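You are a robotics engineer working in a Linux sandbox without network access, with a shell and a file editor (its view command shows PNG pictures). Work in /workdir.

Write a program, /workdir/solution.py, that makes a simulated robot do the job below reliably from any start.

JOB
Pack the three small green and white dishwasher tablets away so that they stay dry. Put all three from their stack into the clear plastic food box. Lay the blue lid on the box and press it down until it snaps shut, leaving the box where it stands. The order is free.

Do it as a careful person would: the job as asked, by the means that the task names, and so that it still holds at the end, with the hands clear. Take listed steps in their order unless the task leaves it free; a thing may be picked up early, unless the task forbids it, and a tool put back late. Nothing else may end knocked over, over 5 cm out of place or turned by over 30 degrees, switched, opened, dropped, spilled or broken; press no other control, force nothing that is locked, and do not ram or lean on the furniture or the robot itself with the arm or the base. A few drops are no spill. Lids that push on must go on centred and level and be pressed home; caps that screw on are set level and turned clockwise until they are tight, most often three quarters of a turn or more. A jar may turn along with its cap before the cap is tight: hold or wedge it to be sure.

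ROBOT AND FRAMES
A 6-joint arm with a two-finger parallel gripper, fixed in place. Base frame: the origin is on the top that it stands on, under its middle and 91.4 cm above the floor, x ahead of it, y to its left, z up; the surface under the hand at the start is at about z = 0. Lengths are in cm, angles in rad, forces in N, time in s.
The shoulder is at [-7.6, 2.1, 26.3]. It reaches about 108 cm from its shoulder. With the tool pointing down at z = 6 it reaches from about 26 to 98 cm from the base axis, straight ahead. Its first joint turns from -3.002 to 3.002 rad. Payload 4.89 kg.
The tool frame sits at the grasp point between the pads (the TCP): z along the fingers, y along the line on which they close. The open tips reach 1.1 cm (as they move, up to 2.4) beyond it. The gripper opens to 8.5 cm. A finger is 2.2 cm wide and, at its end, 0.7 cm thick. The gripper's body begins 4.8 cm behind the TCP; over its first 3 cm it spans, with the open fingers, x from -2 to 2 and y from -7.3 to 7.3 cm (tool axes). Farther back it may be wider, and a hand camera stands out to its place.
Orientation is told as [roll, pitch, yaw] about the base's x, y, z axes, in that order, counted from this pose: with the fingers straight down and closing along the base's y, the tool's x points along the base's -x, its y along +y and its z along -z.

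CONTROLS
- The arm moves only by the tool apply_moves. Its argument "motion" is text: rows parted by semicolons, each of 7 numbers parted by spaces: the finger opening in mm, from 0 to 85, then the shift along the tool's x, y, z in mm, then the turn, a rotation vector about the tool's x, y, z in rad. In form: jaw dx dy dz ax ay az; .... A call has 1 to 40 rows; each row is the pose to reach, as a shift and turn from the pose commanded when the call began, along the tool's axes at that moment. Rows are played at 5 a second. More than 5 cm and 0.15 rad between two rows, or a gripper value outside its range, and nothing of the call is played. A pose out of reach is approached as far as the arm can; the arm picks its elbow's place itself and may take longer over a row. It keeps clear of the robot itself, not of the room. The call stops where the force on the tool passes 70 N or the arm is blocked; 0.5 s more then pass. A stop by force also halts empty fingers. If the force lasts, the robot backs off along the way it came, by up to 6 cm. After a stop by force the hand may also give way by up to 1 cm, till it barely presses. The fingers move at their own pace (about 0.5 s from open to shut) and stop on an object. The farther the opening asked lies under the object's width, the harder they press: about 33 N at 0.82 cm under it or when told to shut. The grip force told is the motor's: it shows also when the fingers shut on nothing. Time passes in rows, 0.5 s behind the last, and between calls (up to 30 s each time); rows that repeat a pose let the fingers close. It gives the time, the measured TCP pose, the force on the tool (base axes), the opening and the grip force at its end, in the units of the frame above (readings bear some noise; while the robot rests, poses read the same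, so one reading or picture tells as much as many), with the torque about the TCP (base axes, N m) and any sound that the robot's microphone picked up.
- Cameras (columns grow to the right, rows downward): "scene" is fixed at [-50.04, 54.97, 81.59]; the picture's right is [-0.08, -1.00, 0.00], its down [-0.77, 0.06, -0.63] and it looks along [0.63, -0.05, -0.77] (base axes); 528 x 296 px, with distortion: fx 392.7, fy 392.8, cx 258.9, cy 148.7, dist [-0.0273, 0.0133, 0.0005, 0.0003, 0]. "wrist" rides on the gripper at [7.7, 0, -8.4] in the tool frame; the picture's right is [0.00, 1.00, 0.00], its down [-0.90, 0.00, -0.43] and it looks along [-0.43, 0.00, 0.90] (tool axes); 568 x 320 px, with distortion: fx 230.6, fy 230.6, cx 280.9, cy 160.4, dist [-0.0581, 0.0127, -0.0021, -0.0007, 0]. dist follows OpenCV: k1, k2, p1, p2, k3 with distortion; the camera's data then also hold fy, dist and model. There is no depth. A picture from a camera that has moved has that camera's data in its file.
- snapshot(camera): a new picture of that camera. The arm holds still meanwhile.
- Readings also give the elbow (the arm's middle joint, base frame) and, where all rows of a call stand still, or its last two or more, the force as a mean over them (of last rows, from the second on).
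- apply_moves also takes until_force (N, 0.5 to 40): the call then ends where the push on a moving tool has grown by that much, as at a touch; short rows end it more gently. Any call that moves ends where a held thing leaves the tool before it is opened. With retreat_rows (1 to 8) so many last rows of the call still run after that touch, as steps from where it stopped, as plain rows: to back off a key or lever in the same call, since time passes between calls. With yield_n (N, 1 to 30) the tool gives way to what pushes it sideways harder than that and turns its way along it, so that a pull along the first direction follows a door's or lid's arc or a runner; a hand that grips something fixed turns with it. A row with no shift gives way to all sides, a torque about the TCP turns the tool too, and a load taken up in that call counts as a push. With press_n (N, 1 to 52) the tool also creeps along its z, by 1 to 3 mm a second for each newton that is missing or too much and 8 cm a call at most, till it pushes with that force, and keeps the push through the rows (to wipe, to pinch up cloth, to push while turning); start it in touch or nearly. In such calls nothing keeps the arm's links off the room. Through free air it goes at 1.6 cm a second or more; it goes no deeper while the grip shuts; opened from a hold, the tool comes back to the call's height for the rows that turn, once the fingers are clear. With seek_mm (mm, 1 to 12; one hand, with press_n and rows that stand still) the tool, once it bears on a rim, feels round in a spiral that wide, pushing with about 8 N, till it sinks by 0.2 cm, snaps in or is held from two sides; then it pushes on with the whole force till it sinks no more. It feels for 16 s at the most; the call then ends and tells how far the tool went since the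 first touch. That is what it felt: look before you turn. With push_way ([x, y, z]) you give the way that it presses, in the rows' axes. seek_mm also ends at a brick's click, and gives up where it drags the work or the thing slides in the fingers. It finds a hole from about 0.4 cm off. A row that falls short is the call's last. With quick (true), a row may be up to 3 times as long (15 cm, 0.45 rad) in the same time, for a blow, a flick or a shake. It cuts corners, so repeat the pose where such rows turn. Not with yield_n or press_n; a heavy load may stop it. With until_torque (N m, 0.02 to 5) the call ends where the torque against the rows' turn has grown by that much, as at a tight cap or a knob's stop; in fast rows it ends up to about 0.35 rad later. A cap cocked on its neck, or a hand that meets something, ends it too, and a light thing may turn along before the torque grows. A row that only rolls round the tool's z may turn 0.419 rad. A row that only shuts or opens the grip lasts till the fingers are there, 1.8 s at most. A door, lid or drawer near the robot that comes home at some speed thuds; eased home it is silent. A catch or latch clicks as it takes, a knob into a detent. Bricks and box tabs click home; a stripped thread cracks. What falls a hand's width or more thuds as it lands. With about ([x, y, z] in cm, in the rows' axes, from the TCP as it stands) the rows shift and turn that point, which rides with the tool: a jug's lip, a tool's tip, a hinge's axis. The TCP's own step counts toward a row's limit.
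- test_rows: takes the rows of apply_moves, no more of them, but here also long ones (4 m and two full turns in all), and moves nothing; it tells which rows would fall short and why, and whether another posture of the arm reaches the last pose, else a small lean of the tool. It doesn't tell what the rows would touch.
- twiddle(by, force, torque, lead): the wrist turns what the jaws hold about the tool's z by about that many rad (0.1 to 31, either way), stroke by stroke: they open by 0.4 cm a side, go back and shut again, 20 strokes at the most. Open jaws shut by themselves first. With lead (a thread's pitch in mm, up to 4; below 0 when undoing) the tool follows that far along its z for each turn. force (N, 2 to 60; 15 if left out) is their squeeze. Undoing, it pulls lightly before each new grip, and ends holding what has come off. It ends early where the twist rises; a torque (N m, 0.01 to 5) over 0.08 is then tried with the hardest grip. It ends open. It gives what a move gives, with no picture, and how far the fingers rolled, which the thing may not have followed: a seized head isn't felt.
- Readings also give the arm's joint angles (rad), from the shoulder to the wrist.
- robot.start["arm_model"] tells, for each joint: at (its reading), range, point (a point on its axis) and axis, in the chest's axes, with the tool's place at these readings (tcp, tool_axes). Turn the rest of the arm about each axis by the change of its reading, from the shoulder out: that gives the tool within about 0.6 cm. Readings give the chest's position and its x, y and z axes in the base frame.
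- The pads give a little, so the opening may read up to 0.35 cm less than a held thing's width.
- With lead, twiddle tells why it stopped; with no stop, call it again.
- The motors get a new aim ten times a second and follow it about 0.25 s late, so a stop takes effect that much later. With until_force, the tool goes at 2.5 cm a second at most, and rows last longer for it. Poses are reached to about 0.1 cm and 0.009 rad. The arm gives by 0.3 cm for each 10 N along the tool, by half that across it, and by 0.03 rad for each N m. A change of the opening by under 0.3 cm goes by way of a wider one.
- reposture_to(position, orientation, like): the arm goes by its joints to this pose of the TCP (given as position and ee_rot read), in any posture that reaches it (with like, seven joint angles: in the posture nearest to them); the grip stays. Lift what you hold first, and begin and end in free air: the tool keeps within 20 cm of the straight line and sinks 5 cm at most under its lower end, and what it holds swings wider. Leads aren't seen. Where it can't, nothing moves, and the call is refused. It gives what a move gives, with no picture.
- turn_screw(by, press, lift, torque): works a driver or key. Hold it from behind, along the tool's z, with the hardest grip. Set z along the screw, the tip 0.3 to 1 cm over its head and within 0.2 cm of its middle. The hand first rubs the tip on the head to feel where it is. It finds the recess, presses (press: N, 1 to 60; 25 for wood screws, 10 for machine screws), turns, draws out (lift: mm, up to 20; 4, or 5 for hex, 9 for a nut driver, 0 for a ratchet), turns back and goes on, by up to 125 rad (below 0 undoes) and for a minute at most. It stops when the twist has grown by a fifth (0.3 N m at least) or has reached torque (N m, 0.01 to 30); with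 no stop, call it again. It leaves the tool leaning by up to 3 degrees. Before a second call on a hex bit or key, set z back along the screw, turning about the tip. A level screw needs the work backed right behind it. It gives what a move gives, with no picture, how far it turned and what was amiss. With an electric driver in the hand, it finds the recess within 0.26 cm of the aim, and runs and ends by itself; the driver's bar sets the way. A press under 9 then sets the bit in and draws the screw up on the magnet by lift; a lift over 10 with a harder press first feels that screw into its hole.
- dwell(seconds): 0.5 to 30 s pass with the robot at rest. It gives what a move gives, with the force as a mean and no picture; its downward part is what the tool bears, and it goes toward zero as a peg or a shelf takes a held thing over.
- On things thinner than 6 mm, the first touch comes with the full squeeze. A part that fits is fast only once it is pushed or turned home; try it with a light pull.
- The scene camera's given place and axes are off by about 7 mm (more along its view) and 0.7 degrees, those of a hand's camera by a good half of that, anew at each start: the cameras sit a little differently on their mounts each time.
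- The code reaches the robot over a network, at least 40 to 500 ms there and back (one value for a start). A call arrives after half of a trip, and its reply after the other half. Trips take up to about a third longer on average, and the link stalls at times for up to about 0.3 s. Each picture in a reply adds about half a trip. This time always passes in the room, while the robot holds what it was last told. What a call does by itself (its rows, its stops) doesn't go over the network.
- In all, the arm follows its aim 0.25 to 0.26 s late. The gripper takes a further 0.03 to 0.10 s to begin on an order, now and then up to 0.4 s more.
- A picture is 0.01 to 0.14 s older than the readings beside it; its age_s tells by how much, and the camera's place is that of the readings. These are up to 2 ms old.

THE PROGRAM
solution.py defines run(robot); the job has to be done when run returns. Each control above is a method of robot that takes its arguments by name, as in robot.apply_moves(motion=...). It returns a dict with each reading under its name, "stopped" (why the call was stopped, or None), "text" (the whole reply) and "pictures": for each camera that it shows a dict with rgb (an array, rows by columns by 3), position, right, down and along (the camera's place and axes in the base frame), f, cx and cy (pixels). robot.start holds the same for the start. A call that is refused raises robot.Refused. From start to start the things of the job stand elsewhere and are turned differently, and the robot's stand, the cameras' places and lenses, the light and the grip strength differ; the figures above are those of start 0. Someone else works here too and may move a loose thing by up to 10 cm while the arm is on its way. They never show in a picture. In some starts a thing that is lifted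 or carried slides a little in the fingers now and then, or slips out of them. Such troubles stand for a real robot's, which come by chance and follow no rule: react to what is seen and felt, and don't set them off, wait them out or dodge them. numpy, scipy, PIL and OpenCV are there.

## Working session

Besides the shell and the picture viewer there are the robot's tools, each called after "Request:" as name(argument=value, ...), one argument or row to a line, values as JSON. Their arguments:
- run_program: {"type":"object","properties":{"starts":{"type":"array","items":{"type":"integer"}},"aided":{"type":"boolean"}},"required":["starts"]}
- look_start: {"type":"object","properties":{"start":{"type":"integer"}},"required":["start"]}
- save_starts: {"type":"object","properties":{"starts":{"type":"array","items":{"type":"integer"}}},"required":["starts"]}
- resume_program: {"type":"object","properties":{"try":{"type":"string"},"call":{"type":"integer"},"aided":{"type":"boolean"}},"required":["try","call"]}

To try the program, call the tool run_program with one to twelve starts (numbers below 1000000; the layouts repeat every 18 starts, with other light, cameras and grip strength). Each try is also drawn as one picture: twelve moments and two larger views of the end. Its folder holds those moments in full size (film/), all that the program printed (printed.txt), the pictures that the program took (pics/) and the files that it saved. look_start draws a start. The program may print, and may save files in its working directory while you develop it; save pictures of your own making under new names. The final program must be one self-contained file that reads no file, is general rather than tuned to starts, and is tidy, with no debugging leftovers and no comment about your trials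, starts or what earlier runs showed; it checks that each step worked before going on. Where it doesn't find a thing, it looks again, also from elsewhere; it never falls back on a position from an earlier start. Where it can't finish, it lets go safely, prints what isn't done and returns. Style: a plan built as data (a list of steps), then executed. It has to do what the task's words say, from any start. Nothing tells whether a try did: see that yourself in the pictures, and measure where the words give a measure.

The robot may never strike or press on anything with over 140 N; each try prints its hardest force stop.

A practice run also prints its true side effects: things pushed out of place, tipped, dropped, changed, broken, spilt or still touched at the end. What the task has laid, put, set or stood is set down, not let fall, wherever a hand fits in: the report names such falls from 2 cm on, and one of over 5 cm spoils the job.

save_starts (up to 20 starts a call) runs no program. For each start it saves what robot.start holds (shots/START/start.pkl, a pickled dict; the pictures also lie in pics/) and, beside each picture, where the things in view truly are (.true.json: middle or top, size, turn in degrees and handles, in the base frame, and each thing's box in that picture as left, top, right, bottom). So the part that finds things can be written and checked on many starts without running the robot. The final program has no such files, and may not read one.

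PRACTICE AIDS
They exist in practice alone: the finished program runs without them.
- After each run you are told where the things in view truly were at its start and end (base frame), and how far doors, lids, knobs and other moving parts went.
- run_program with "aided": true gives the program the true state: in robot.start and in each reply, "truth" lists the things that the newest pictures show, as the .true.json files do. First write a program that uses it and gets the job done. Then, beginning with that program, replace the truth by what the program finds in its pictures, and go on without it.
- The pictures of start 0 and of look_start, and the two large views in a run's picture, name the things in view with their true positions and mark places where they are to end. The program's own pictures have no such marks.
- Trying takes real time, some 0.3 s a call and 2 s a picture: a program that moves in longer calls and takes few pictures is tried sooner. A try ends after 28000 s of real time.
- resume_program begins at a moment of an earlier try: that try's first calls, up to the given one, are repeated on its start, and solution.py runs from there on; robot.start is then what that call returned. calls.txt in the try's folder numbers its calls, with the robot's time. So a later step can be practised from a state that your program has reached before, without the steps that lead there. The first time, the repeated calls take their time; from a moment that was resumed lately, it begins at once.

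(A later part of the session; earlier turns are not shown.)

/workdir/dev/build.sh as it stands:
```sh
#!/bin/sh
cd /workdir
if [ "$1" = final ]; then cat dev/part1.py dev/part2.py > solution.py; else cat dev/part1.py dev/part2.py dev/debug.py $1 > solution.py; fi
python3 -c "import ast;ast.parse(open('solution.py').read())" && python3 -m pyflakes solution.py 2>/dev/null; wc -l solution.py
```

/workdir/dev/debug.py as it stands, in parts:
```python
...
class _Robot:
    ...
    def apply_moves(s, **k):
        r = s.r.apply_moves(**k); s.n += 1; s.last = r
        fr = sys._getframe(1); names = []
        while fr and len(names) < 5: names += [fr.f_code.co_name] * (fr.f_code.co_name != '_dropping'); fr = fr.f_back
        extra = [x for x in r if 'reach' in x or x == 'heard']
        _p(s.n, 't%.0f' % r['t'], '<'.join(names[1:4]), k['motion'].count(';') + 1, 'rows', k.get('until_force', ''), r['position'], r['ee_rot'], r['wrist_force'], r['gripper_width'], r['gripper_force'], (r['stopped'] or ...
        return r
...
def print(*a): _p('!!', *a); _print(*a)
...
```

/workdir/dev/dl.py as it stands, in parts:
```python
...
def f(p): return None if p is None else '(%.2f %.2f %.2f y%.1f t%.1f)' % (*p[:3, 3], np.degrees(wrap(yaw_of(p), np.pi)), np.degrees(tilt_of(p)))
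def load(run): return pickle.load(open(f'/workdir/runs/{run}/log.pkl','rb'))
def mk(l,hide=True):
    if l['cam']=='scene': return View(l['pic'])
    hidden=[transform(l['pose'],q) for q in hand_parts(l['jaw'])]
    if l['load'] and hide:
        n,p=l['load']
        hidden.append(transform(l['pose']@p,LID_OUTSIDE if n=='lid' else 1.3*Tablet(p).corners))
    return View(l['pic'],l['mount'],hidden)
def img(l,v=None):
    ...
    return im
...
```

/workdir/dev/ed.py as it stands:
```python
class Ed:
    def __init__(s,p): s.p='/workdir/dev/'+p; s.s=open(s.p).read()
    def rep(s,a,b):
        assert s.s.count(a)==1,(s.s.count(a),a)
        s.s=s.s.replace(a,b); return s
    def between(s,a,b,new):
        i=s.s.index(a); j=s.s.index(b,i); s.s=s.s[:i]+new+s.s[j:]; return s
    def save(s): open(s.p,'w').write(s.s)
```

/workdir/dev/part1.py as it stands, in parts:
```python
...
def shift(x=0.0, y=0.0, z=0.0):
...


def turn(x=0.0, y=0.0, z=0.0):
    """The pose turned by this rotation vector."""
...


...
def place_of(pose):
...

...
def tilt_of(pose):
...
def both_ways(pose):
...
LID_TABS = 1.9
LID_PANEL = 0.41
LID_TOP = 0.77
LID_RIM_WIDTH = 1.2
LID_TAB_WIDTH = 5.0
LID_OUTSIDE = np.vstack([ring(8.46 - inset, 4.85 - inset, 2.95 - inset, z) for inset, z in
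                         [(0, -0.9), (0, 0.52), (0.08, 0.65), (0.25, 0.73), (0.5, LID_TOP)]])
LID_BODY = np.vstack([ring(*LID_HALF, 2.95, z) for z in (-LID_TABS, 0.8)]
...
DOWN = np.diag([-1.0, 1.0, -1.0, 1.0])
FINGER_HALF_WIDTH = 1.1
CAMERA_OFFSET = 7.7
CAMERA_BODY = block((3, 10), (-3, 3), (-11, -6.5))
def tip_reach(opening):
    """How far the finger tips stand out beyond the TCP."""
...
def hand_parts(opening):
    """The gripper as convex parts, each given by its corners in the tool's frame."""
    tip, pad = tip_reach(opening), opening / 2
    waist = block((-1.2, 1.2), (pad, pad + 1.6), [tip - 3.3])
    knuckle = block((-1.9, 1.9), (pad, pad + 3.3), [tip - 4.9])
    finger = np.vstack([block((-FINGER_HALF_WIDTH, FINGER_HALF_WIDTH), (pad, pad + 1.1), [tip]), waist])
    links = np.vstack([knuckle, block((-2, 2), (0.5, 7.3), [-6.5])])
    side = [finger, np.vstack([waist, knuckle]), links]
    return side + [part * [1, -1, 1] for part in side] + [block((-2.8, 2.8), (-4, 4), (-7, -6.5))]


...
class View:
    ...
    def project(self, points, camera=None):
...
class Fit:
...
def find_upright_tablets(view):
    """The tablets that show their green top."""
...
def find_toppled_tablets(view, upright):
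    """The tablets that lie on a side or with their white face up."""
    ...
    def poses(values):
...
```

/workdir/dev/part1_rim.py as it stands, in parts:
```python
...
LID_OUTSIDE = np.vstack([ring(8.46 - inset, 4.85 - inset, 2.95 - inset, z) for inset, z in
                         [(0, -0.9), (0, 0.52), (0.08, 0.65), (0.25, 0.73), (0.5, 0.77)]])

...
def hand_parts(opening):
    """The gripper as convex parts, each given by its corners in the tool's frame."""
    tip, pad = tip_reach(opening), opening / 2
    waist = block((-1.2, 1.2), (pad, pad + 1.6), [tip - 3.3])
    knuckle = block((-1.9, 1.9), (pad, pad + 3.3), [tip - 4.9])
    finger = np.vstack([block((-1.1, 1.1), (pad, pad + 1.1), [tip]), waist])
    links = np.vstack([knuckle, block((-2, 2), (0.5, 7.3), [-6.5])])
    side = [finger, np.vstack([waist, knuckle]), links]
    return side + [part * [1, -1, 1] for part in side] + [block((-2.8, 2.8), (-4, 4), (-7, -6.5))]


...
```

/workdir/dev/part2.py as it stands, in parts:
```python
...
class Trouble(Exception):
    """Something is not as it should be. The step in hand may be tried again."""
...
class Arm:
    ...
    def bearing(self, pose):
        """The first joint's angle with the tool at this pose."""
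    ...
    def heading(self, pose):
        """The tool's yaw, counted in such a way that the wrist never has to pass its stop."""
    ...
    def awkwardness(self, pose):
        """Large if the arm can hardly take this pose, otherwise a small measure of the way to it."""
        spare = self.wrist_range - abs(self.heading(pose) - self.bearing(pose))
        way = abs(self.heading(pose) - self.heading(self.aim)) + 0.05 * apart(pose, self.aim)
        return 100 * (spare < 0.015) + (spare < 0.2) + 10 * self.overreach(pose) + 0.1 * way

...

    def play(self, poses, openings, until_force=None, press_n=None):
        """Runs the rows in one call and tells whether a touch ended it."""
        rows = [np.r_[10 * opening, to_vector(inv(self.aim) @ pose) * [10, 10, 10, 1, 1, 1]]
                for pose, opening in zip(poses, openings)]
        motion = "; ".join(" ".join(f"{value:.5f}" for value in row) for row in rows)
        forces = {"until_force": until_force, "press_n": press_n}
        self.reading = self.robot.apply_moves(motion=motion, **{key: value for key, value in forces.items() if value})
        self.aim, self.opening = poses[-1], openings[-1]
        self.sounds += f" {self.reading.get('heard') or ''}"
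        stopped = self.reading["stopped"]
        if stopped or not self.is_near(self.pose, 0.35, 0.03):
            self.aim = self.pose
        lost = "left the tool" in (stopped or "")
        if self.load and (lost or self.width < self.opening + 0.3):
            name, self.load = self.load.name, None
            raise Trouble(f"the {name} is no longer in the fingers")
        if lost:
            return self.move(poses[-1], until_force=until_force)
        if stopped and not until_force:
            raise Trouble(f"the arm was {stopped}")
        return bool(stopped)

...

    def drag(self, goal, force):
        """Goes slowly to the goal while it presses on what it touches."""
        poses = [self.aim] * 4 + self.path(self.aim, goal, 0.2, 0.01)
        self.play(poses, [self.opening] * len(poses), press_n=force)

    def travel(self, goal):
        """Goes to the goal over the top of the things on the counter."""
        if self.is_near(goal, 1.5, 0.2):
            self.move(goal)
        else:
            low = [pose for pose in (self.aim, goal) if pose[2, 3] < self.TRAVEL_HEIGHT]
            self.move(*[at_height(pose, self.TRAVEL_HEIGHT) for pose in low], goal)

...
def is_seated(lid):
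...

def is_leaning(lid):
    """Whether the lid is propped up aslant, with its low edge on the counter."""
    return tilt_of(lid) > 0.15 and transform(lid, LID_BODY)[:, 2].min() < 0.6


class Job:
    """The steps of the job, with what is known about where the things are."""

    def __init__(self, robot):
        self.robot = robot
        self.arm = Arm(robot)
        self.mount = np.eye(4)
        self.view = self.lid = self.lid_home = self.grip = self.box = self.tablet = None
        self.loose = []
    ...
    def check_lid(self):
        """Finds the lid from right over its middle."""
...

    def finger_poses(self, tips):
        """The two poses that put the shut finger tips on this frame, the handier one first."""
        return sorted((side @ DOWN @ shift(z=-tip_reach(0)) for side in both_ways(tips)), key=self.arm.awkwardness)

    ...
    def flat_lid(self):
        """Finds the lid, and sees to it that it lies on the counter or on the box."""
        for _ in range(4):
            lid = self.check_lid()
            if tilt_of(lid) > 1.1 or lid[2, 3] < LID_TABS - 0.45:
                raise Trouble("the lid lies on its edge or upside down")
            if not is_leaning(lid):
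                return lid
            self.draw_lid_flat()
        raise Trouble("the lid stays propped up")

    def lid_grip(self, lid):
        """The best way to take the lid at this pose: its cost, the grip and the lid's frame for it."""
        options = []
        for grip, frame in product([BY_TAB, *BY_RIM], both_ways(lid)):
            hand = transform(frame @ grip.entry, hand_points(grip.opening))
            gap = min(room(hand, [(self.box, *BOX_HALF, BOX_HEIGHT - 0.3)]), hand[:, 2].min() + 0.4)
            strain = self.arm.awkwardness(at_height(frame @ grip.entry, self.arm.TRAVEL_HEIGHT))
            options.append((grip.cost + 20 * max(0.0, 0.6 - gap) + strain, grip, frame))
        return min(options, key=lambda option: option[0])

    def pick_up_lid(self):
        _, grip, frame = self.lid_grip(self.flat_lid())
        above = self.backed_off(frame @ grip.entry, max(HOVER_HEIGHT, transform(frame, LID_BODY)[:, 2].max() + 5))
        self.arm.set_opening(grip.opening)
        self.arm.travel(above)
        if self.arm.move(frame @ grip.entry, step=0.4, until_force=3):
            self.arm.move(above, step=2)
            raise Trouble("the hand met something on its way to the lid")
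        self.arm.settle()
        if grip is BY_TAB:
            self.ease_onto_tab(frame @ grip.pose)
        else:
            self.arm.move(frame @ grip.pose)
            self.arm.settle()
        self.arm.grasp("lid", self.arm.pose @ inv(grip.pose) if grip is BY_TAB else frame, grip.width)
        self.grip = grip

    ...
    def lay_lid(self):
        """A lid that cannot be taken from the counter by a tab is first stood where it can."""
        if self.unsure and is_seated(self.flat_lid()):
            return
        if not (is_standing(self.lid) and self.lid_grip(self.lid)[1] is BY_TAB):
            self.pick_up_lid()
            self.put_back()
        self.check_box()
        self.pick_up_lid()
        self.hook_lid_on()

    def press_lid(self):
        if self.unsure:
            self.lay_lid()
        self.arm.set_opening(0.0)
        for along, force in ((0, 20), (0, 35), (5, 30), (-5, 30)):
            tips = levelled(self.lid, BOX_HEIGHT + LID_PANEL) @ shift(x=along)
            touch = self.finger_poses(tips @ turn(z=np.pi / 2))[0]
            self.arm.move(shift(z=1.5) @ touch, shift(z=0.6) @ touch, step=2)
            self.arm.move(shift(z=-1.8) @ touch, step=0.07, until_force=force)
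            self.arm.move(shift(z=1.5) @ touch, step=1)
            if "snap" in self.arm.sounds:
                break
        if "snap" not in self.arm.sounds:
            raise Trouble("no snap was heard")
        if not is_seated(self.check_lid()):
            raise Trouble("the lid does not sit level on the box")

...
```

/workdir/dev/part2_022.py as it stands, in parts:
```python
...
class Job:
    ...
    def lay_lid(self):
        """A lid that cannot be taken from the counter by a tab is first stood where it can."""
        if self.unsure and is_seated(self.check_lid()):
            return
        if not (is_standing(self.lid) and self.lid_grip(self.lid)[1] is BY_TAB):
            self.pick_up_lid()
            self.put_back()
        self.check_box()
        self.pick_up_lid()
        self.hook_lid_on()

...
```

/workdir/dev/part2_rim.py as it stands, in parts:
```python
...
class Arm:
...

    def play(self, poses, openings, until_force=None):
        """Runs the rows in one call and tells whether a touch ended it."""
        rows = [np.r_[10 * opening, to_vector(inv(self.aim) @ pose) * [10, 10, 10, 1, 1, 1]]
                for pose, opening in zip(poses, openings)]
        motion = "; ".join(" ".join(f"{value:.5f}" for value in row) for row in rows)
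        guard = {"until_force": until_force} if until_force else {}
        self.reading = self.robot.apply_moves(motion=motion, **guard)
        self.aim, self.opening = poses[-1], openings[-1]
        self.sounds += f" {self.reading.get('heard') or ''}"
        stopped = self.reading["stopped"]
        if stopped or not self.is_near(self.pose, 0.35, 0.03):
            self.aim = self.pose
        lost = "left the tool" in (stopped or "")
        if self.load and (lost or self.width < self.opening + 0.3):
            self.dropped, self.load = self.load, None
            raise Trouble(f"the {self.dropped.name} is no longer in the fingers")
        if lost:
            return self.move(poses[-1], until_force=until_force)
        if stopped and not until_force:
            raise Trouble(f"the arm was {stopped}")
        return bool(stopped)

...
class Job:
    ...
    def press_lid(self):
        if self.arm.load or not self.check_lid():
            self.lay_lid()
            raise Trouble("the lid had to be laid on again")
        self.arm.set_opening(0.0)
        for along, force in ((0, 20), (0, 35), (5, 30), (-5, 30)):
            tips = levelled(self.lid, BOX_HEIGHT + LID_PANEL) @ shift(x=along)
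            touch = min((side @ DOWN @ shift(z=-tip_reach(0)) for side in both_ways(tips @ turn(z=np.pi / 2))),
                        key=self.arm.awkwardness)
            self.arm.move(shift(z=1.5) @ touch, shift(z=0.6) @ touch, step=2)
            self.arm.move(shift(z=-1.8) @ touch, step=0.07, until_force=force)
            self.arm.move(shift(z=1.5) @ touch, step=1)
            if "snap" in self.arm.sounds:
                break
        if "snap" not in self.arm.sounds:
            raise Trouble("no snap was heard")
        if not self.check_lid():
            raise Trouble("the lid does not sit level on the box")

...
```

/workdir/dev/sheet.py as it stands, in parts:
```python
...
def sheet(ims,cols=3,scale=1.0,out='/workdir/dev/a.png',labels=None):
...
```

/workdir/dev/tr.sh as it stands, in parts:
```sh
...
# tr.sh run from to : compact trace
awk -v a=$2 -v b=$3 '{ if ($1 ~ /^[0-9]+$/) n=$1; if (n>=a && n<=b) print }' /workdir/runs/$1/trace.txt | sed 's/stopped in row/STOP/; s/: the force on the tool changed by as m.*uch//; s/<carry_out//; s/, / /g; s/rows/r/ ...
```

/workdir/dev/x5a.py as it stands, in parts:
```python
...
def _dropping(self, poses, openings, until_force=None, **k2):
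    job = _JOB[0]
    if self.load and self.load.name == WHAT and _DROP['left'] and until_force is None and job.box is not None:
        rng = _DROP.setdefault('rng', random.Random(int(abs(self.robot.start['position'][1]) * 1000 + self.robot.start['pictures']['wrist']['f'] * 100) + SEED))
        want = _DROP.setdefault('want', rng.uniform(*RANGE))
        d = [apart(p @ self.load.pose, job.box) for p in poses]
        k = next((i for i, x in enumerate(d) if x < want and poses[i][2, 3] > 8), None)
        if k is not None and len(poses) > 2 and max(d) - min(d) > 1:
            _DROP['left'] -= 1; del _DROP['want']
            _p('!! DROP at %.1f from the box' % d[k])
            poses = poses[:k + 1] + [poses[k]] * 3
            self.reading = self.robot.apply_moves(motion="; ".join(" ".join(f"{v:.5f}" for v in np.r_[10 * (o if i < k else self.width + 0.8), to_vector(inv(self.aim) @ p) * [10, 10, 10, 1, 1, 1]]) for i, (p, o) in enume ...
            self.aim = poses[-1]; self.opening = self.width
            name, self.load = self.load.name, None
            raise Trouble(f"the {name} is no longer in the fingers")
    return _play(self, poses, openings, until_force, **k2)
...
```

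```bash
cd /workdir/dev && cp part2.py part2_drag.py && python3 - <<'E'
from ed import Ed
e=Ed('part2.py')
e.between('    def finger_poses(self, tips):','    def lid_grip(self, lid):','')
e.between('def is_leaning(lid):','class Job:','')
e.between('    def drag(self, goal, force):','    def travel(self, goal):','')
e.rep("def play(self, poses, openings, until_force=None, press_n=None):","def play(self, poses, openings, until_force=None):")
e.rep('''        forces = {"until_force": until_force, "press_n": press_n}
        self.reading = self.robot.apply_moves(motion=motion, **{key: value for key, value in forces.items() if value})
''','''        guard = {"until_force": until_force} if until_force else {}
        self.reading = self.robot.apply_moves(motion=motion, **guard)
''')
e.rep('''            touch = self.finger_poses(tips @ turn(z=np.pi / 2))[0]
''','''            touch = min((side @ DOWN @ shift(z=-tip_reach(0)) for side in both_ways(tips @ turn(z=np.pi / 2))),
                        key=self.arm.awkwardness)
''')
e.rep("if self.unsure and is_seated(self.flat_lid()):","if self.unsure and is_seated(self.check_lid()):")
e.rep('''        _, grip, frame = self.lid_grip(self.flat_lid())
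''','''        lid = self.check_lid()
        if tilt_of(lid) > 1.1 or lid[2, 3] < LID_TABS - 0.45:
            raise Trouble("the lid lies on its edge or upside down")
        _, grip, frame = self.lid_grip(lid)
''')
e.rep("spare = self.wrist_range - abs(self.heading(pose) - self.bearing(pose))","spare = self.wrist_range - abs(self.heading(pose) - self.bearing(pose)) - tilt_of(pose) ** 2")
e.save()
Ed('part1.py').rep("FINGER_HALF_WIDTH = 1.1\n","").rep("(-FINGER_HALF_WIDTH, FINGER_HALF_WIDTH)","(-1.1, 1.1)").rep("LID_TOP = 0.77\n","").rep("(0.5, LID_TOP)","(0.5, 0.77)").save()
Ed('x5.py').rep("and poses[i][2, 3] > 8)","and poses[i][2, 3] > 8 and tilt_of(poses[i]) < 0.25)").save()
E
(echo; echo "WHAT='lid'; DROPS=2; RANGE=(8,13); SEED=0"; cat x5.py) > x5a.py; ./build.sh dev/x5a.py
```

```text
1237 solution.py
```

Request:
run_program(
  starts=[11,16,14,10],
  aided=true,
)

```text
start 11: the program ran to its end; ended at 323 s after 174 calls; force stops 0; side effects: none; picture: runs/026_start11/film.png
truly, at the start (base frame, cm): dishwasher tablet middle [4.0, 45.0, 4.0], turned -90.0 degrees; food box top [0.2, 64.2, 0.4], turned -151.0 degrees; dishwasher tablet middle [4.0, 45.0, 2.4], turned -90.0 degrees; dishwasher tablet middle [4.0, 45.0, 0.8], turned -90.0 degrees; food box middle [0.2, 64.2, 3.0], turned -151.0 degrees
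truly, at the end (base frame, cm): dishwasher tablet middle [-4.6, 61.8, 1.2], turned -65.0 degrees; food box middle [-0.3, 63.8, 3.0], turned -155.0 degrees; lid middle [-0.3, 63.8, 5.9], turned 25.0 degrees; dinner plate middle [29.5, 63.5, 1.3], turned -90.0 degrees; dishwasher program dial middle [-7.2, 69.8, -13.7], turned to 0.0 degrees (shut 0.0, open 240.0); cereal bowl middle [25.0, 86.0, 3.4], turned -90.0 degrees; dishwasher power button middle [-6.3, 75.8, -14.3], slid to -0.0 (shut 0.0, open 0.2)
truly, parts that move: dishwasher program dial turns from 0 (shut) to 240 (open) degrees: 0 at the start, 0 to 0 on the way, 0 at the end; dishwasher power button slides from 0 (shut) to 2 (open) mm: -0 at the start, -0 to -0 on the way, -0 at the end; kitchen scale tare button slides from 0 (shut) to 2 (open) mm: -0 at the start, -0 to -0 on the way, -0 at the end; end drawer slides from 0 (shut) to 420 (open) mm: 0 at the start, 0 to 0 on the way, 0 at the end; dishwasher start button slides from 0 (shut) to 2 (open) mm: -0 at the start, -0 to -0 on the way, -0 at the end; top drawer slides from 0 (shut) to 420 (open) mm: 0 at the start, 0 to 0 on the way, 0 at the end; kettle switch turns from 0 (shut) to 14 (open) degrees: 0 at the start, 0 to 0 on the way, 0 at the end
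While trying to put tablet 3 of 3 into the box: the fingers closed to 1.4 cm, not on the tablet.
While trying to lay the lid on the box: the lid is no longer in the fingers.
While trying to lay the lid on the box: the lid is no longer in the fingers.
The tablets are packed and the lid is shut.

start 16: the program ran to its end; ended at 388 s after 193 calls; force stops 0; side effects: none; picture: runs/026_start16/film.png
truly, at the start (base frame, cm): dishwasher tablet middle [4.0, 40.0, 4.0], turned -90.0 degrees; food box top [-0.1, 53.0, 0.4], turned -161.0 degrees; dishwasher tablet middle [4.0, 40.0, 2.4], turned -90.0 degrees; dishwasher tablet middle [4.0, 40.0, 0.8], turned -90.0 degrees; food box middle [-0.1, 53.0, 3.0], turned -161.0 degrees; teacup middle [31.5, 38.5, 3.1], turned 160.0 degrees; kettle lid middle [55.1, 63.4, 21.5], turned to -0.0 degrees (shut 0.0, open 82.0); kettle switch middle [45.4, 58.2, 3.8], turned to 0.0 degrees (shut 0.0, open 14.0); mug middle [32.5, 25.0, 4.8], turned 110.0 degrees; kettle middle [55.0, 60.6, 11.4], turned -90.0 degrees; dinner plate middle [29.5, 58.5, 1.3], turned -90.0 degrees; sheet of paper middle [55.0, 28.8, 0.0], its own corners [[42.8, 16.0, 0.1], [64.3, 13.8, 0.1], [67.2, 41.5, 0.0], [45.7, 43.8, 0.0]], 100% lying open; dish brush middle [19.5, 27.0, 2.0], turned -87.0 degrees; kettle base middle [55.0, 63.8, 1.2], turned -90.0 degrees; tumbler middle [41.0, 75.0, 4.6], turned -90.0 degrees; sponge middle [31.5, 10.0, 1.6]
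truly, at the end (base frame, cm): dishwasher tablet middle [4.3, 54.4, 1.2], turned -71.0 degrees; food box middle [0.1, 52.8, 3.0], turned -161.0 degrees; lid middle [0.1, 52.8, 5.9], turned 19.0 degrees; dinner plate middle [29.5, 58.5, 1.3], turned -90.0 degrees; teacup middle [31.5, 38.5, 3.1], turned 160.0 degrees; dish brush middle [19.5, 27.0, 2.0], turned -87.0 degrees; cereal bowl middle [25.0, 81.0, 3.4], turned -90.0 degrees
truly, parts that move: kettle lid turns from 0 (shut) to 82 (open) degrees: -0 at the start, -0 to -0 on the way, -0 at the end; kettle switch turns from 0 (shut) to 14 (open) degrees: 0 at the start, 0 to 0 on the way, 0 at the end; kitchen scale tare button slides from 0 (shut) to 2 (open) mm: -0 at the start, -0 to -0 on the way, -0 at the end; end drawer slides from 0 (shut) to 420 (open) mm: 0 at the start, 0 to 0 on the way, 0 at the end
While trying to lay the lid on the box: the lid is no longer in the fingers.
While trying to lay the lid on the box: the lid is no longer in the fingers.
While trying to lay the lid on the box: the lid is no longer in the fingers.
The tablets are packed and the lid is shut.

start 14: the program ran to its end; ended at 350 s after 196 calls; force stops 0; side effects: none; picture: runs/026_start14/film.png
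truly, at the start (base frame, cm): dishwasher tablet middle [31.1, 32.5, 4.0], turned -135.0 degrees; food box top [46.7, 50.3, 0.4], turned 90.0 degrees; dishwasher tablet middle [31.1, 32.5, 2.4], turned -135.0 degrees; dishwasher tablet middle [31.1, 32.5, 0.8], turned -135.0 degrees; food box middle [46.7, 50.3, 3.0], turned 90.0 degrees
truly, at the end (base frame, cm): dishwasher tablet middle [45.1, 54.7, 1.2], turned -171.0 degrees; food box middle [46.1, 50.0, 3.0], turned 94.0 degrees; lid middle [46.1, 50.0, 5.9], turned 94.0 degrees; cereal bowl middle [74.9, 46.7, 3.4], turned -135.0 degrees; dinner plate middle [62.2, 27.6, 1.3], turned -135.0 degrees; dishwasher program dial middle [40.7, 58.0, -13.7], turned to 0.0 degrees (shut 0.0, open 240.0); dishwasher power button middle [45.5, 61.6, -14.3], slid to -0.0 (shut 0.0, open 0.2); teaspoon middle [82.7, 55.9, 0.7], turned -38.0 degrees; teacup middle [49.5, 12.0, 3.1], turned 115.0 degrees; tumbler middle [82.0, 31.1, 4.6], turned -135.0 degrees
truly, parts that move: dishwasher program dial turns from 0 (shut) to 240 (open) degrees: 0 at the start, 0 to 0 on the way, 0 at the end; dishwasher power button slides from 0 (shut) to 2 (open) mm: -0 at the start, -0 to -0 on the way, -0 at the end; kitchen scale tare button slides from 0 (shut) to 2 (open) mm: -0 at the start, -0 to -0 on the way, -0 at the end; end drawer slides from 0 (shut) to 420 (open) mm: 0 at the start, 0 to 0 on the way, 0 at the end; dial turns from 0 (shut) to 355 (open) degrees: 0 at the start, 0 to 0 on the way, 0 at the end; top drawer slides from 0 (shut) to 420 (open) mm: 0 at the start, 0 to 0 on the way, 0 at the end; kettle switch turns from 0 (shut) to 14 (open) degrees: 0 at the start, 0 to 0 on the way, 0 at the end
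While trying to put tablet 3 of 3 into the box: the fingers closed to 1.4 cm, not on the tablet.
While trying to lay the lid on the box: the lid is no longer in the fingers.
While trying to lay the lid on the box: the lid is no longer in the fingers.
The tablets are packed and the lid is shut.

start 10: the program ran to its end; ended at 372 s after 188 calls; force stops 0; side effects: none; picture: runs/026_start10/film.png
truly, at the start (base frame, cm): dishwasher tablet middle [4.0, 45.0, 4.0], turned -90.0 degrees; food box top [3.0, 62.3, 0.4], turned -72.0 degrees; dishwasher tablet middle [4.0, 45.0, 2.4], turned -90.0 degrees; dishwasher tablet middle [4.0, 45.0, 0.8], turned -90.0 degrees; food box middle [3.0, 62.3, 3.0], turned -72.0 degrees; dish brush middle [19.5, 32.0, 2.0], turned -87.0 degrees; teacup middle [31.5, 43.5, 3.1], turned 160.0 degrees; dinner plate middle [29.5, 63.5, 1.3], turned -90.0 degrees
truly, at the end (base frame, cm): dishwasher tablet middle [4.2, 57.4, 1.2], turned -162.0 degrees; food box top [2.8, 61.9, 0.4], turned -72.0 degrees; dishwasher tablet middle [1.5, 66.4, 1.2], turned -160.0 degrees; dishwasher tablet middle [3.1, 61.9, 1.2], turned -162.0 degrees; food box middle [2.8, 61.9, 3.0], turned -72.0 degrees; lid middle [2.8, 61.9, 5.9], turned 108.0 degrees; dinner plate middle [29.5, 63.5, 1.3], turned -90.0 degrees; cereal bowl middle [25.0, 86.0, 3.4], turned -90.0 degrees; teacup middle [31.5, 43.5, 3.1], turned 160.0 degrees; dish brush middle [19.5, 32.0, 2.0], turned -87.0 degrees
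truly, parts that move: kitchen scale tare button slides from 0 (shut) to 2 (open) mm: -0 at the start, -0 to -0 on the way, -0 at the end; end drawer slides from 0 (shut) to 420 (open) mm: 0 at the start, 0 to 0 on the way, 0 at the end; dial turns from 0 (shut) to 355 (open) degrees: 0 at the start, 0 to 0 on the way, 0 at the end; top drawer slides from 0 (shut) to 420 (open) mm: 0 at the start, 0 to 0 on the way, 0 at the end; kettle switch turns from 0 (shut) to 14 (open) degrees: 0 at the start, 0 to 0 on the way, 0 at the end; kettle lid turns from 0 (shut) to 82 (open) degrees: -0 at the start, -0 to -0 on the way, -0 at the end
While trying to lay the lid on the box: the lid is no longer in the fingers.
While trying to lay the lid on the box: the lid is no longer in the fingers.
While trying to lay the lid on the box: the hand met something on its way to the lid.
The tablets are packed and the lid is shut.
```

```bash
cd /workdir/dev && for s in 11 16 14 10; do echo == $s; grep -A1 -E 'PIC.*lid \[[^]]*\] [-0-9.]* t[1-9][0-9]' ../runs/026_start$s/trace.txt | grep see_lid | tail -4 | tr '\n' ' '; echo; done; s=10; n=$(grep -n -m1 'met some' ../runs/026_start$s/trace.txt | cut -d: -f1); sed -n "$((n-7)),$((n+22))p" ../runs/026_start$s/trace.txt | sed 's/dish \[[^|]*| //g' | cut -c1-170
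(echo; echo "WHAT='tablet'; DROPS=3; RANGE=(1,11); SEED=0"; sed 's/ and tilt_of(poses\[i\]) < 0.25//' x5.py) > x5a.py; ./build.sh dev/x5a.py
```

```text
== 11

== 16
     see_lid (1.41 62.82 3.76 y-10.7 t39.4)      see_lid (2.36 61.58 3.84 y5.4 t39.2)      see_lid (2.34 61.48 3.75 y5.4 t39.4)      see_lid (2.34 61.47 3.74 y5.2 t39.4) 
== 14
     see_lid (54.00 53.54 3.78 y-77.1 t37.9)      see_lid (53.97 53.47 3.78 y-76.9 t37.9)      see_lid (53.98 53.46 3.77 y-76.6 t38.1) 
== 10
     see_lid (7.63 70.44 3.75 y-51.1 t39.4)      see_lid (7.64 70.44 3.70 y-50.8 t39.0)      see_lid (7.63 70.45 3.75 y-50.8 t39.5)      see_lid (7.62 70.45 3.75 y-50.8 t39.5) 
124 t235 move<travel<locate 2 rows  [8.89, 71.46, 15.06] [-0.004, -0.002, 0.679] [0.1, 0.0, 0.4] 5.89 0.1  
125 PIC 27 wrist food [3.0, 62.3, 3.0] -72.0 t0 | lid [7.5, 70.5, 3.8] -51.0 t40
     see_lid (7.63 70.44 3.75 y-51.1 t39.4)
126 t237 set_opening<pick_up_lid<lay_lid 3 rows  [8.89, 71.46, 15.05] [-0.004, -0.002, 0.679] [-0.2, 0.3, -0.3] 5.89 0.1  
127 t241 move<travel<pick_up_lid 19 rows  [19.46, 67.14, 12.51] [-0.689, -0.003, -0.896] [-0.1, -0.3, -0.6] 5.89 0.0  
128 t246 move<pick_up_lid<lay_lid 27 rows 3 [15.52, 63.83, 6.17] [-0.688, -0.004, -0.894] [0.1, 0.5, 0.7] 5.89 0.3 stopped in row 22: the force on the tool changed by as 
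129 t248 move<pick_up_lid<lay_lid 6 rows  [19.5, 66.95, 12.47] [-0.688, -0.004, -0.894] [0.0, 0.2, -0.1] 5.89 0.1  
!! While trying to lay the lid on the box: the hand met something on its way to the lid.
130 t250 move<rise<recover 5 rows  [19.52, 66.98, 19.91] [-0.682, 0.004, -0.894] [-0.1, -0.4, 0.7] 5.89 0.0  
131 t253 move<travel<locate 13 rows  [6.25, 70.32, 21.97] [0.002, 0.0, -0.024] [-0.7, 0.1, 0.5] 5.89 0.1  
132 PIC 28 wrist food [3.0, 62.3, 3.0] -72.0 t0 | lid [7.5, 70.5, 3.8] -51.0 t40
     see_lid (7.64 70.44 3.70 y-50.8 t39.0)
133 t256 move<travel<locate 7 rows  [8.91, 71.42, 15.08] [0.004, 0.003, 0.682] [0.5, 0.8, 0.3] 5.89 0.1  
134 PIC 29 wrist food [3.0, 62.3, 3.0] -72.0 t0 | lid [7.5, 70.5, 3.8] -51.0 t40
     see_lid (7.63 70.45 3.75 y-50.8 t39.5)
135 t257 move<travel<locate 2 rows  [8.9, 71.42, 15.09] [0.004, 0.003, 0.681] [-0.4, 0.1, -0.3] 5.89 0.0  
136 PIC 30 wrist food [3.0, 62.3, 3.0] -72.0 t0 | lid [7.5, 70.5, 3.8] -51.0 t40
     see_lid (7.62 70.45 3.75 y-50.8 t39.5)
137 t262 move<travel<pick_up_lid 19 rows  [6.81, 81.96, 12.67] [0.64, -0.009, 2.154] [-0.3, 0.2, -0.9] 5.89 0.1  [('out of reach, approached as far as the arm can', 'row 
138 t268 move<pick_up_lid<lay_lid 27 rows 3 [1.46, 78.49, 4.24] [0.695, -0.002, 2.248] [-0.1, -1.0, -0.9] 5.89 0.1  
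139 t269 settle<pick_up_lid<lay_lid 1 rows  [1.47, 78.49, 4.26] [0.689, -0.009, 2.257] [0.3, 0.5, -0.8] 5.89 0.1  
140 t270 settle<pick_up_lid<lay_lid 1 rows  [1.56, 78.5, 4.27] [0.689, 0.005, 2.257] [0.9, -0.2, -0.2] 5.89 0.1  
141 t270 settle<pick_up_lid<lay_lid 1 rows  [1.47, 78.56, 4.23] [0.689, -0.002, 2.252] [-0.1, -0.5, 0.0] 5.89 0.1  
142 t273 move<ease_onto_tab<pick_up_lid 11 rows  [2.18, 77.74, 4.19] [0.689, -0.002, 2.252] [0.1, 0.4, -0.1] 5.89 0.1  
143 t275 ease_onto_tab<pick_up_lid<lay_lid 7 rows  [2.35, 77.64, 4.25] [0.689, -0.002, 2.25] [-1.2, 0.8, 2.5] 4.99 7.4  
144 t277 grasp<pick_up_lid<lay_lid 4 rows  [2.35, 77.57, 4.25] [0.69, 0.002, 2.252] [-0.3, 0.0, 3.7] 4.99 38.2  
145 t280 move<carry_lid<put_back 11 rows  [2.34, 77.5, 13.71] [0.689, -0.002, 2.251] [0.7, 0.2, -0.4] 4.99 38.1  
146 t285 move<carry_lid<put_back 22 rows  [14.45, 81.14, 11.91] [0.229, -0.002, -0.089] [0.5, -0.8, -0.7] 4.99 38.2  
147 t288 move<carry_lid<put_back 12 rows  [6.87, 79.3, 11.0] [-0.004, 0.003, -1.248] [0.5, 0.0, -0.1] 4.99 38.6  
148 t293 move<put_back<lay_lid 20 rows 2 [6.99, 79.24, 3.29] [-0.002, 0.003, -1.248] [0.0, 0.4, -0.4] 4.99 37.6  
1237 solution.py
```

Request:
run_program(
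  starts=[0,1,5,6],
  aided=true,
)

```text
start 0: the program ran to its end; ended at 413 s after 215 calls; force stops 0; side effects: none; picture: runs/027_start0/film.png
truly, at the start (base frame, cm): dishwasher tablet middle [4.0, 40.0, 4.0], turned -90.0 degrees; food box top [1.1, 57.0, 0.4], turned -61.0 degrees; dishwasher tablet middle [4.0, 40.0, 2.4], turned -90.0 degrees; dishwasher tablet middle [4.0, 40.0, 0.8], turned -90.0 degrees; food box middle [1.1, 57.0, 3.0], turned -61.0 degrees; lid middle [4.0, 83.0, 1.8], turned -90.0 degrees; cereal bowl middle [25.0, 81.0, 3.4], turned -90.0 degrees; dinner plate middle [29.5, 58.5, 1.3], turned -90.0 degrees
truly, at the end (base frame, cm): dishwasher tablet middle [-0.7, 58.1, 1.7], turned 45.0 degrees; food box top [1.1, 56.9, 0.4], turned -61.0 degrees; dishwasher tablet middle [3.0, 53.3, 1.2], turned -151.0 degrees; dishwasher tablet middle [-1.6, 61.8, 2.6], turned -126.0 degrees; food box middle [1.1, 56.9, 3.0], turned -61.0 degrees; dinner plate middle [29.5, 58.5, 1.3], turned -90.0 degrees; lid middle [4.0, 83.0, 1.8], turned -90.0 degrees; cereal bowl middle [25.0, 81.0, 3.4], turned -90.0 degrees; teacup middle [31.5, 38.5, 3.1], turned 160.0 degrees; tumbler middle [41.0, 75.0, 4.6], turned -90.0 degrees; dishwasher program dial middle [-7.2, 64.8, -13.7], turned to 0.0 degrees (shut 0.0, open 240.0); kettle switch middle [45.4, 58.2, 3.8], turned to 0.0 degrees (shut 0.0, open 14.0); dishwasher power button middle [-6.3, 70.8, -14.3], slid to -0.0 (shut 0.0, open 0.2); dish brush middle [19.5, 27.0, 2.0], turned -87.0 degrees; teaspoon middle [24.0, 93.0, 0.7], turned 7.0 degrees
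truly, parts that move: dishwasher program dial turns from 0 (shut) to 240 (open) degrees: 0 at the start, 0 to 0 on the way, 0 at the end; dishwasher power button slides from 0 (shut) to 2 (open) mm: -0 at the start, -0 to -0 on the way, -0 at the end; kitchen scale tare button slides from 0 (shut) to 2 (open) mm: -0 at the start, -0 to -0 on the way, -0 at the end; end drawer slides from 0 (shut) to 420 (open) mm: 0 at the start, 0 to 0 on the way, 0 at the end; kettle switch turns from 0 (shut) to 14 (open) degrees: 0 at the start, 0 to 0 on the way, 0 at the end; top drawer slides from 0 (shut) to 420 (open) mm: 0 at the start, 0 to 0 on the way, 0 at the end; kettle lid turns from 0 (shut) to 82 (open) degrees: -0 at the start, -0 to -0 on the way, -0 at the end
While trying to put tablet 1 of 3 into the box: the tablet is no longer in the fingers.
While trying to put tablet 2 of 3 into the box: the tablet did not come down on the floor of the box.
While trying to put tablet 2 of 3 into the box: the tablet is no longer in the fingers.
While trying to put tablet 2 of 3 into the box: the next tablet was not found.
While trying to put tablet 2 of 3 into the box: the next tablet was not found.
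While trying to put tablet 2 of 3 into the box: the next tablet was not found.
While trying to put tablet 2 of 3 into the box: the next tablet was not found.
Not done: put tablet 2 of 3 into the box; put tablet 3 of 3 into the box; lay the lid on the box; press the lid until it snaps shut

start 1: the program ran to its end; ended at 759 s after 319 calls; force stops 0; side effects: none; picture: runs/027_start1/film.png
truly, at the start (base frame, cm): dishwasher tablet middle [4.0, 45.0, 4.0], turned -90.0 degrees; food box top [-1.4, 57.7, 0.4], turned -70.0 degrees; dishwasher tablet middle [4.0, 45.0, 2.4], turned -90.0 degrees; dishwasher tablet middle [4.0, 45.0, 0.8], turned -90.0 degrees; food box middle [-1.4, 57.7, 3.0], turned -70.0 degrees; teacup middle [31.5, 43.5, 3.1], turned 160.0 degrees; kettle lid middle [55.1, 68.4, 21.5], turned to -0.0 degrees (shut 0.0, open 82.0); dinner plate middle [29.5, 63.5, 1.3], turned -90.0 degrees; kettle switch middle [45.4, 63.2, 3.8], turned to 0.0 degrees (shut 0.0, open 14.0); mug middle [32.5, 30.0, 4.8], turned 110.0 degrees; dish brush middle [19.5, 32.0, 2.0], turned -87.0 degrees; kettle middle [55.0, 65.6, 11.4], turned -90.0 degrees; tumbler middle [41.0, 80.0, 4.6], turned -90.0 degrees
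truly, at the end (base frame, cm): dishwasher tablet middle [12.6, 46.3, 0.8], turned -71.0 degrees; food box top [-1.4, 57.7, 0.4], turned -70.0 degrees; dishwasher tablet middle [-0.7, 53.5, 1.2], turned 13.0 degrees; dishwasher tablet middle [9.2, 48.3, 0.8], turned -75.0 degrees; food box middle [-1.4, 57.7, 3.0], turned -70.0 degrees; dinner plate middle [29.5, 63.5, 1.3], turned -90.0 degrees; teacup middle [31.5, 43.5, 3.1], turned 160.0 degrees; lid middle [4.0, 88.0, 1.8], turned -90.0 degrees; cereal bowl middle [25.0, 86.0, 3.4], turned -90.0 degrees; dish brush middle [19.5, 32.0, 2.0], turned -87.0 degrees; dishwasher program dial middle [-7.2, 69.8, -13.7], turned to 0.0 degrees (shut 0.0, open 240.0); tumbler middle [41.0, 80.0, 4.6], turned -90.0 degrees; mug middle [32.5, 30.0, 4.8], turned 110.0 degrees
truly, parts that move: kettle lid turns from 0 (shut) to 82 (open) degrees: -0 at the start, -0 to -0 on the way, -0 at the end; kettle switch turns from 0 (shut) to 14 (open) degrees: 0 at the start, 0 to 0 on the way, 0 at the end; dishwasher program dial turns from 0 (shut) to 240 (open) degrees: 0 at the start, 0 to 0 on the way, 0 at the end; kitchen scale tare button slides from 0 (shut) to 2 (open) mm: -0 at the start, -0 to -0 on the way, -0 at the end; end drawer slides from 0 (shut) to 420 (open) mm: 0 at the start, 0 to 0 on the way, 0 at the end; dial turns from 0 (shut) to 355 (open) degrees: 0 at the start, 0 to 0 on the way, 0 at the end; dishwasher start button slides from 0 (shut) to 2 (open) mm: -0 at the start, -0 to -0 on the way, -0 at the end; top drawer slides from 0 (shut) to 420 (open) mm: 0 at the start, 0 to 0 on the way, 0 at the end
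While trying to put tablet 1 of 3 into the box: the tablet is no longer in the fingers.
While trying to put tablet 1 of 3 into the box: the tablet is no longer in the fingers.
While trying to put tablet 1 of 3 into the box: the tablet is no longer in the fingers.
While trying to put tablet 2 of 3 into the box: the next tablet was not found.
While trying to put tablet 2 of 3 into the box: the next tablet was not found.
While trying to put tablet 2 of 3 into the box: the next tablet was not found.
While trying to put tablet 2 of 3 into the box: the next tablet was not found.
While trying to put tablet 2 of 3 into the box: the next tablet was not found.
While trying to put tablet 2 of 3 into the box: the next tablet was not found.
Not done: put tablet 2 of 3 into the box; put tablet 3 of 3 into the box; lay the lid on the box; press the lid until it snaps shut

start 5: the program ran to its end; ended at 173 s after 103 calls; force stops 0; side effects: none; picture: runs/027_start5/film.png
truly, at the start (base frame, cm): dishwasher tablet middle [4.0, 40.0, 4.0], turned -90.0 degrees; food box top [-0.5, 59.8, 0.4], turned -111.0 degrees; dishwasher tablet middle [4.0, 40.0, 2.4], turned -90.0 degrees; dishwasher tablet middle [4.0, 40.0, 0.8], turned -90.0 degrees; food box middle [-0.5, 59.8, 3.0], turned -111.0 degrees; lid middle [4.0, 83.0, 1.8], turned -90.0 degrees; dishwasher program dial middle [-7.2, 64.8, -13.7], turned to 0.0 degrees (shut 0.0, open 240.0); dishwasher power button middle [-6.3, 70.8, -14.3], slid to -0.0 (shut 0.0, open 0.2); cereal bowl middle [25.0, 81.0, 3.4], turned -90.0 degrees
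truly, at the end (base frame, cm): dishwasher tablet middle [-1.1, 56.4, 1.2], turned -24.0 degrees; food box top [-0.5, 59.8, 0.4], turned -111.0 degrees; dishwasher tablet middle [-1.2, 52.1, 6.9], turned -51.0 degrees; dishwasher tablet middle [3.2, 44.7, 0.8], turned 118.0 degrees; food box middle [-0.5, 59.8, 3.0], turned -111.0 degrees; dinner plate middle [29.5, 58.5, 1.3], turned -90.0 degrees; dish brush middle [19.5, 27.0, 2.0], turned -87.0 degrees; teacup middle [31.5, 38.5, 3.1], turned 160.0 degrees; lid middle [4.0, 83.0, 1.8], turned -90.0 degrees; dishwasher program dial middle [-7.2, 64.8, -13.7], turned to 0.0 degrees (shut 0.0, open 240.0); cereal bowl middle [25.0, 81.0, 3.4], turned -90.0 degrees; mug middle [32.5, 25.0, 4.8], turned 110.0 degrees
truly, parts that move: dishwasher program dial turns from 0 (shut) to 240 (open) degrees: 0 at the start, 0 to 0 on the way, 0 at the end; dishwasher power button slides from 0 (shut) to 2 (open) mm: -0 at the start, -0 to -0 on the way, -0 at the end; kitchen scale tare button slides from 0 (shut) to 2 (open) mm: -0 at the start, -0 to -0 on the way, -0 at the end; end drawer slides from 0 (shut) to 420 (open) mm: 0 at the start, 0 to 0 on the way, 0 at the end; kettle switch turns from 0 (shut) to 14 (open) degrees: 0 at the start, 0 to 0 on the way, 0 at the end; top drawer slides from 0 (shut) to 420 (open) mm: 0 at the start, 0 to 0 on the way, 0 at the end
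While trying to put tablet 1 of 3 into the box: the tablet is no longer in the fingers.
While trying to put tablet 1 of 3 into the box: the tablet is no longer in the fingers.
While trying to put tablet 1 of 3 into the box: the tablet is no longer in the fingers.
While trying to put tablet 1 of 3 into the box: the tablet did not come down on the floor of the box.
While trying to put tablet 1 of 3 into the box: the tablet did not come down on the floor of the box.
While trying to put tablet 1 of 3 into the box: the tablet did not come down on the floor of the box.
Not done: put tablet 1 of 3 into the box; put tablet 2 of 3 into the box; put tablet 3 of 3 into the box; lay the lid on the box; press the lid until it snaps shut

start 6: the program ran to its end; ended at 582 s after 270 calls; force stops 0; side effects: none; picture: runs/027_start6/film.png
truly, at the start (base frame, cm): dishwasher tablet middle [4.0, 45.0, 4.0], turned -90.0 degrees; food box top [2.1, 63.9, 0.4], turned -136.0 degrees; dishwasher tablet middle [4.0, 45.0, 2.4], turned -90.0 degrees; dishwasher tablet middle [4.0, 45.0, 0.8], turned -90.0 degrees; food box middle [2.1, 63.9, 3.0], turned -136.0 degrees; teacup middle [31.5, 43.5, 3.1], turned 160.0 degrees; mug middle [32.5, 30.0, 4.8], turned 110.0 degrees; dish brush middle [19.5, 32.0, 2.0], turned -87.0 degrees; kettle lid middle [55.1, 68.4, 21.5], turned to -0.0 degrees (shut 0.0, open 82.0); dinner plate middle [29.5, 63.5, 1.3], turned -90.0 degrees; kettle switch middle [45.4, 63.2, 3.8], turned to 0.0 degrees (shut 0.0, open 14.0); sponge middle [31.5, 15.0, 1.6]
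truly, at the end (base frame, cm): dishwasher tablet middle [2.9, 63.0, 1.2], turned 137.0 degrees; food box top [2.2, 64.0, 0.4], turned -136.0 degrees; dishwasher tablet middle [-0.8, 61.1, 1.2], turned -46.0 degrees; dishwasher tablet middle [5.2, 66.8, 1.2], turned -46.0 degrees; food box middle [2.2, 64.0, 3.0], turned -136.0 degrees; dinner plate middle [29.5, 63.5, 1.3], turned -90.0 degrees; teacup middle [31.5, 43.5, 3.1], turned 160.0 degrees; lid middle [4.0, 88.0, 1.8], turned -90.0 degrees; cereal bowl middle [25.0, 86.0, 3.4], turned -90.0 degrees; dish brush middle [19.5, 32.0, 2.0], turned -87.0 degrees; kettle switch middle [45.4, 63.2, 3.8], turned to 0.0 degrees (shut 0.0, open 14.0); tumbler middle [41.0, 80.0, 4.6], turned -90.0 degrees; mug middle [32.5, 30.0, 4.8], turned 110.0 degrees; dishwasher program dial middle [-7.2, 69.8, -13.7], turned to 0.0 degrees (shut 0.0, open 240.0)
truly, parts that move: kettle lid turns from 0 (shut) to 82 (open) degrees: -0 at the start, -0 to -0 on the way, -0 at the end; kettle switch turns from 0 (shut) to 14 (open) degrees: 0 at the start, 0 to 0 on the way, 0 at the end; dishwasher program dial turns from 0 (shut) to 240 (open) degrees: 0 at the start, 0 to 0 on the way, 0 at the end; kitchen scale tare button slides from 0 (shut) to 2 (open) mm: -0 at the start, -0 to -0 on the way, -0 at the end; end drawer slides from 0 (shut) to 420 (open) mm: 0 at the start, 0 to 0 on the way, 0 at the end; dial turns from 0 (shut) to 355 (open) degrees: 0 at the start, 0 to 0 on the way, 0 at the end; dishwasher start button slides from 0 (shut) to 2 (open) mm: -0 at the start, -0 to -0 on the way, -0 at the end; top drawer slides from 0 (shut) to 420 (open) mm: 0 at the start, 0 to 0 on the way, 0 at the end
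While trying to put tablet 1 of 3 into the box: the tablet is no longer in the fingers.
While trying to put tablet 3 of 3 into the box: the tablet is no longer in the fingers.
While trying to put tablet 3 of 3 into the box: the next tablet was not found.
While trying to put tablet 3 of 3 into the box: the next tablet was not found.
While trying to put tablet 3 of 3 into the box: the next tablet was not found.
While trying to put tablet 3 of 3 into the box: the next tablet was not found.
While trying to put tablet 3 of 3 into the box: the next tablet was not found.
Not done: put tablet 3 of 3 into the box; lay the lid on the box; press the lid until it snaps shut
```

```bash
cd /workdir/dev && cat > t_drop.py <<'E'
from dl import *
for run in sys.argv[1:]:
    L=load(run); last=None
    for i,l in enumerate(L):
        if l['cam']!='wrist': continue
        T=[(t['centre'],t.get('yaw'),t.get('tilt')) for t in l['truth'] or [] if t['name']=='dishwasher tablet' and 'centre' in t and t['centre'][2]<8 and (t.get('tilt') or 0)>3]
        key=str([np.round(t[0]).tolist() for t in T])
        if T and key!=last: print(run,i,T,f(l['pose']))
        if T: last=key
E
python3 t_drop.py 027_start0 027_start1 027_start5 027_start6 | cut -c1-200 | head -30
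```

```text
027_start0 11 [([-1.0, 58.4, 1.7], 41.0, 90)] (-0.24 56.75 21.89 y4.8 t0.3)
027_start0 18 [([-0.7, 58.1, 1.7], 45.0, 90), ([-1.6, 61.8, 2.6], -126.0, 90)] (-0.29 56.71 21.99 y5.2 t0.1)
027_start5 10 [([-1.1, 56.5, 1.2], -24.0, 180)] (0.79 59.83 22.00 y6.2 t0.2)
027_start6 10 [([-7.2, 52.1, 0.8], 162.0, 180)] (3.62 63.94 21.94 y3.3 t0.3)
027_start6 22 [([2.9, 63.0, 1.2], 137.0, 180)] (0.97 63.94 21.93 y3.5 t0.4)
```

```bash
cd /workdir/dev && cat > t_show.py <<'E'
from dl import *
ims=[];labs=[]
for a in sys.argv[1:]:
    run,i=a.split(':'); l=load(run)[int(i)]; v=mk(l); im=img(l)
    up=find_upright_tablets(v); top=find_toppled_tablets(v,up)
    print(a,'true',[(t['centre'],t.get('yaw'),t.get('tilt')) for t in l['truth'] or [] if t['name']=='dishwasher tablet' and 'centre' in t])
    print('    up',[f(t.pose) for t in up],'top',[(f(t.pose),t.size) for t in top])
    for T,c in ((up,(0,0,255)),(top,(255,0,255))):
        for t in T: cv2.circle(im,tuple(v.project([place_of(t.pose)])[0].round().astype(int).tolist()),3,c,-1)
    ims.append(im); labs.append(a[4:])
sheet(ims,min(3,len(ims)),labels=labs)
E
python3 t_show.py 027_start0:12 027_start0:19 027_start5:11 027_start5:20 027_start6:11 027_start6:23 027_start1:30 027_start1:31 027_start1:32
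```

```text
027_start0:12 true [([-1.0, 58.4, 1.7], 41.0, 90), ([4.0, 40.0, 2.4], -90.0, 0), ([4.0, 40.0, 0.8], -90.0, 0)]
    up ['(3.97 39.90 2.23 y89.3 t0.0)'] top [('(-1.09 58.43 1.32 y40.6 t0.0)', (3.6, 1.6, 2.6))]
027_start0:19 true [([-0.7, 58.1, 1.7], 45.0, 90), ([3.0, 53.3, 1.2], -151.0, 0), ([-1.6, 61.8, 2.6], -126.0, 90)]
    up ['(2.90 53.23 1.23 y29.0 t0.0)'] top [('(-0.77 58.13 1.42 y45.1 t0.0)', (3.6, 1.6, 2.6))]
027_start5:11 true [([-1.1, 56.5, 1.2], -24.0, 180), ([4.0, 40.0, 2.4], -90.0, 0), ([4.0, 40.0, 0.8], -90.0, 0)]
    up [] top [('(-1.27 56.43 0.96 y-24.7 t0.0)', (3.6, 2.6, 1.6))]
027_start5:20 true [([-1.2, 56.5, 1.2], -24.0, 180), ([-1.4, 52.3, 6.9], -49.0, 0), ([1.2, 51.2, 0.8], -140.0, 0)]
    up ['(1.14 51.18 0.75 y39.9 t0.0)'] top []
027_start6:11 true [([-7.2, 52.1, 0.8], 162.0, 180), ([4.0, 45.0, 2.4], -90.0, 0), ([4.0, 45.0, 0.8], -90.0, 0)]
    up [] top []
027_start6:23 true [([2.9, 63.0, 1.2], 137.0, 180), ([-0.8, 61.1, 1.2], -46.0, 0), ([5.2, 66.8, 1.2], -46.0, 0)]
    up ['(18.81 42.37 0.37 y-82.1 t0.0)', '(5.19 66.81 1.31 y-46.3 t0.0)', '(-0.71 61.13 1.20 y-46.2 t0.0)'] top [('(3.06 62.89 0.87 y-43.1 t0.0)', (3.6, 2.6, 1.6))]
027_start1:30 true [([12.6, 46.3, 0.8], -71.0, 0), ([-0.7, 53.5, 1.2], 13.0, 0), ([9.2, 48.3, 0.8], -75.0, 0)]
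    up ['(-0.86 53.48 1.50 y12.6 t0.0)'] top [('(9.01 48.25 0.88 y-74.9 t0.0)', (3.6, 2.6, 1.6))]
027_start1:31 true [([12.6, 46.3, 0.8], -71.0, 0), ([-0.7, 53.5, 1.2], 13.0, 0), ([9.2, 48.3, 0.8], -75.0, 0)]
    up ['(-0.77 53.57 1.22 y12.9 t0.0)'] top []
027_start1:32 true [([12.6, 46.3, 0.8], -71.0, 0), ([-0.7, 53.5, 1.2], 13.0, 0), ([9.2, 48.3, 0.8], -75.0, 0)]
    up ['(-0.91 53.63 1.26 y12.4 t0.0)'] top []
```

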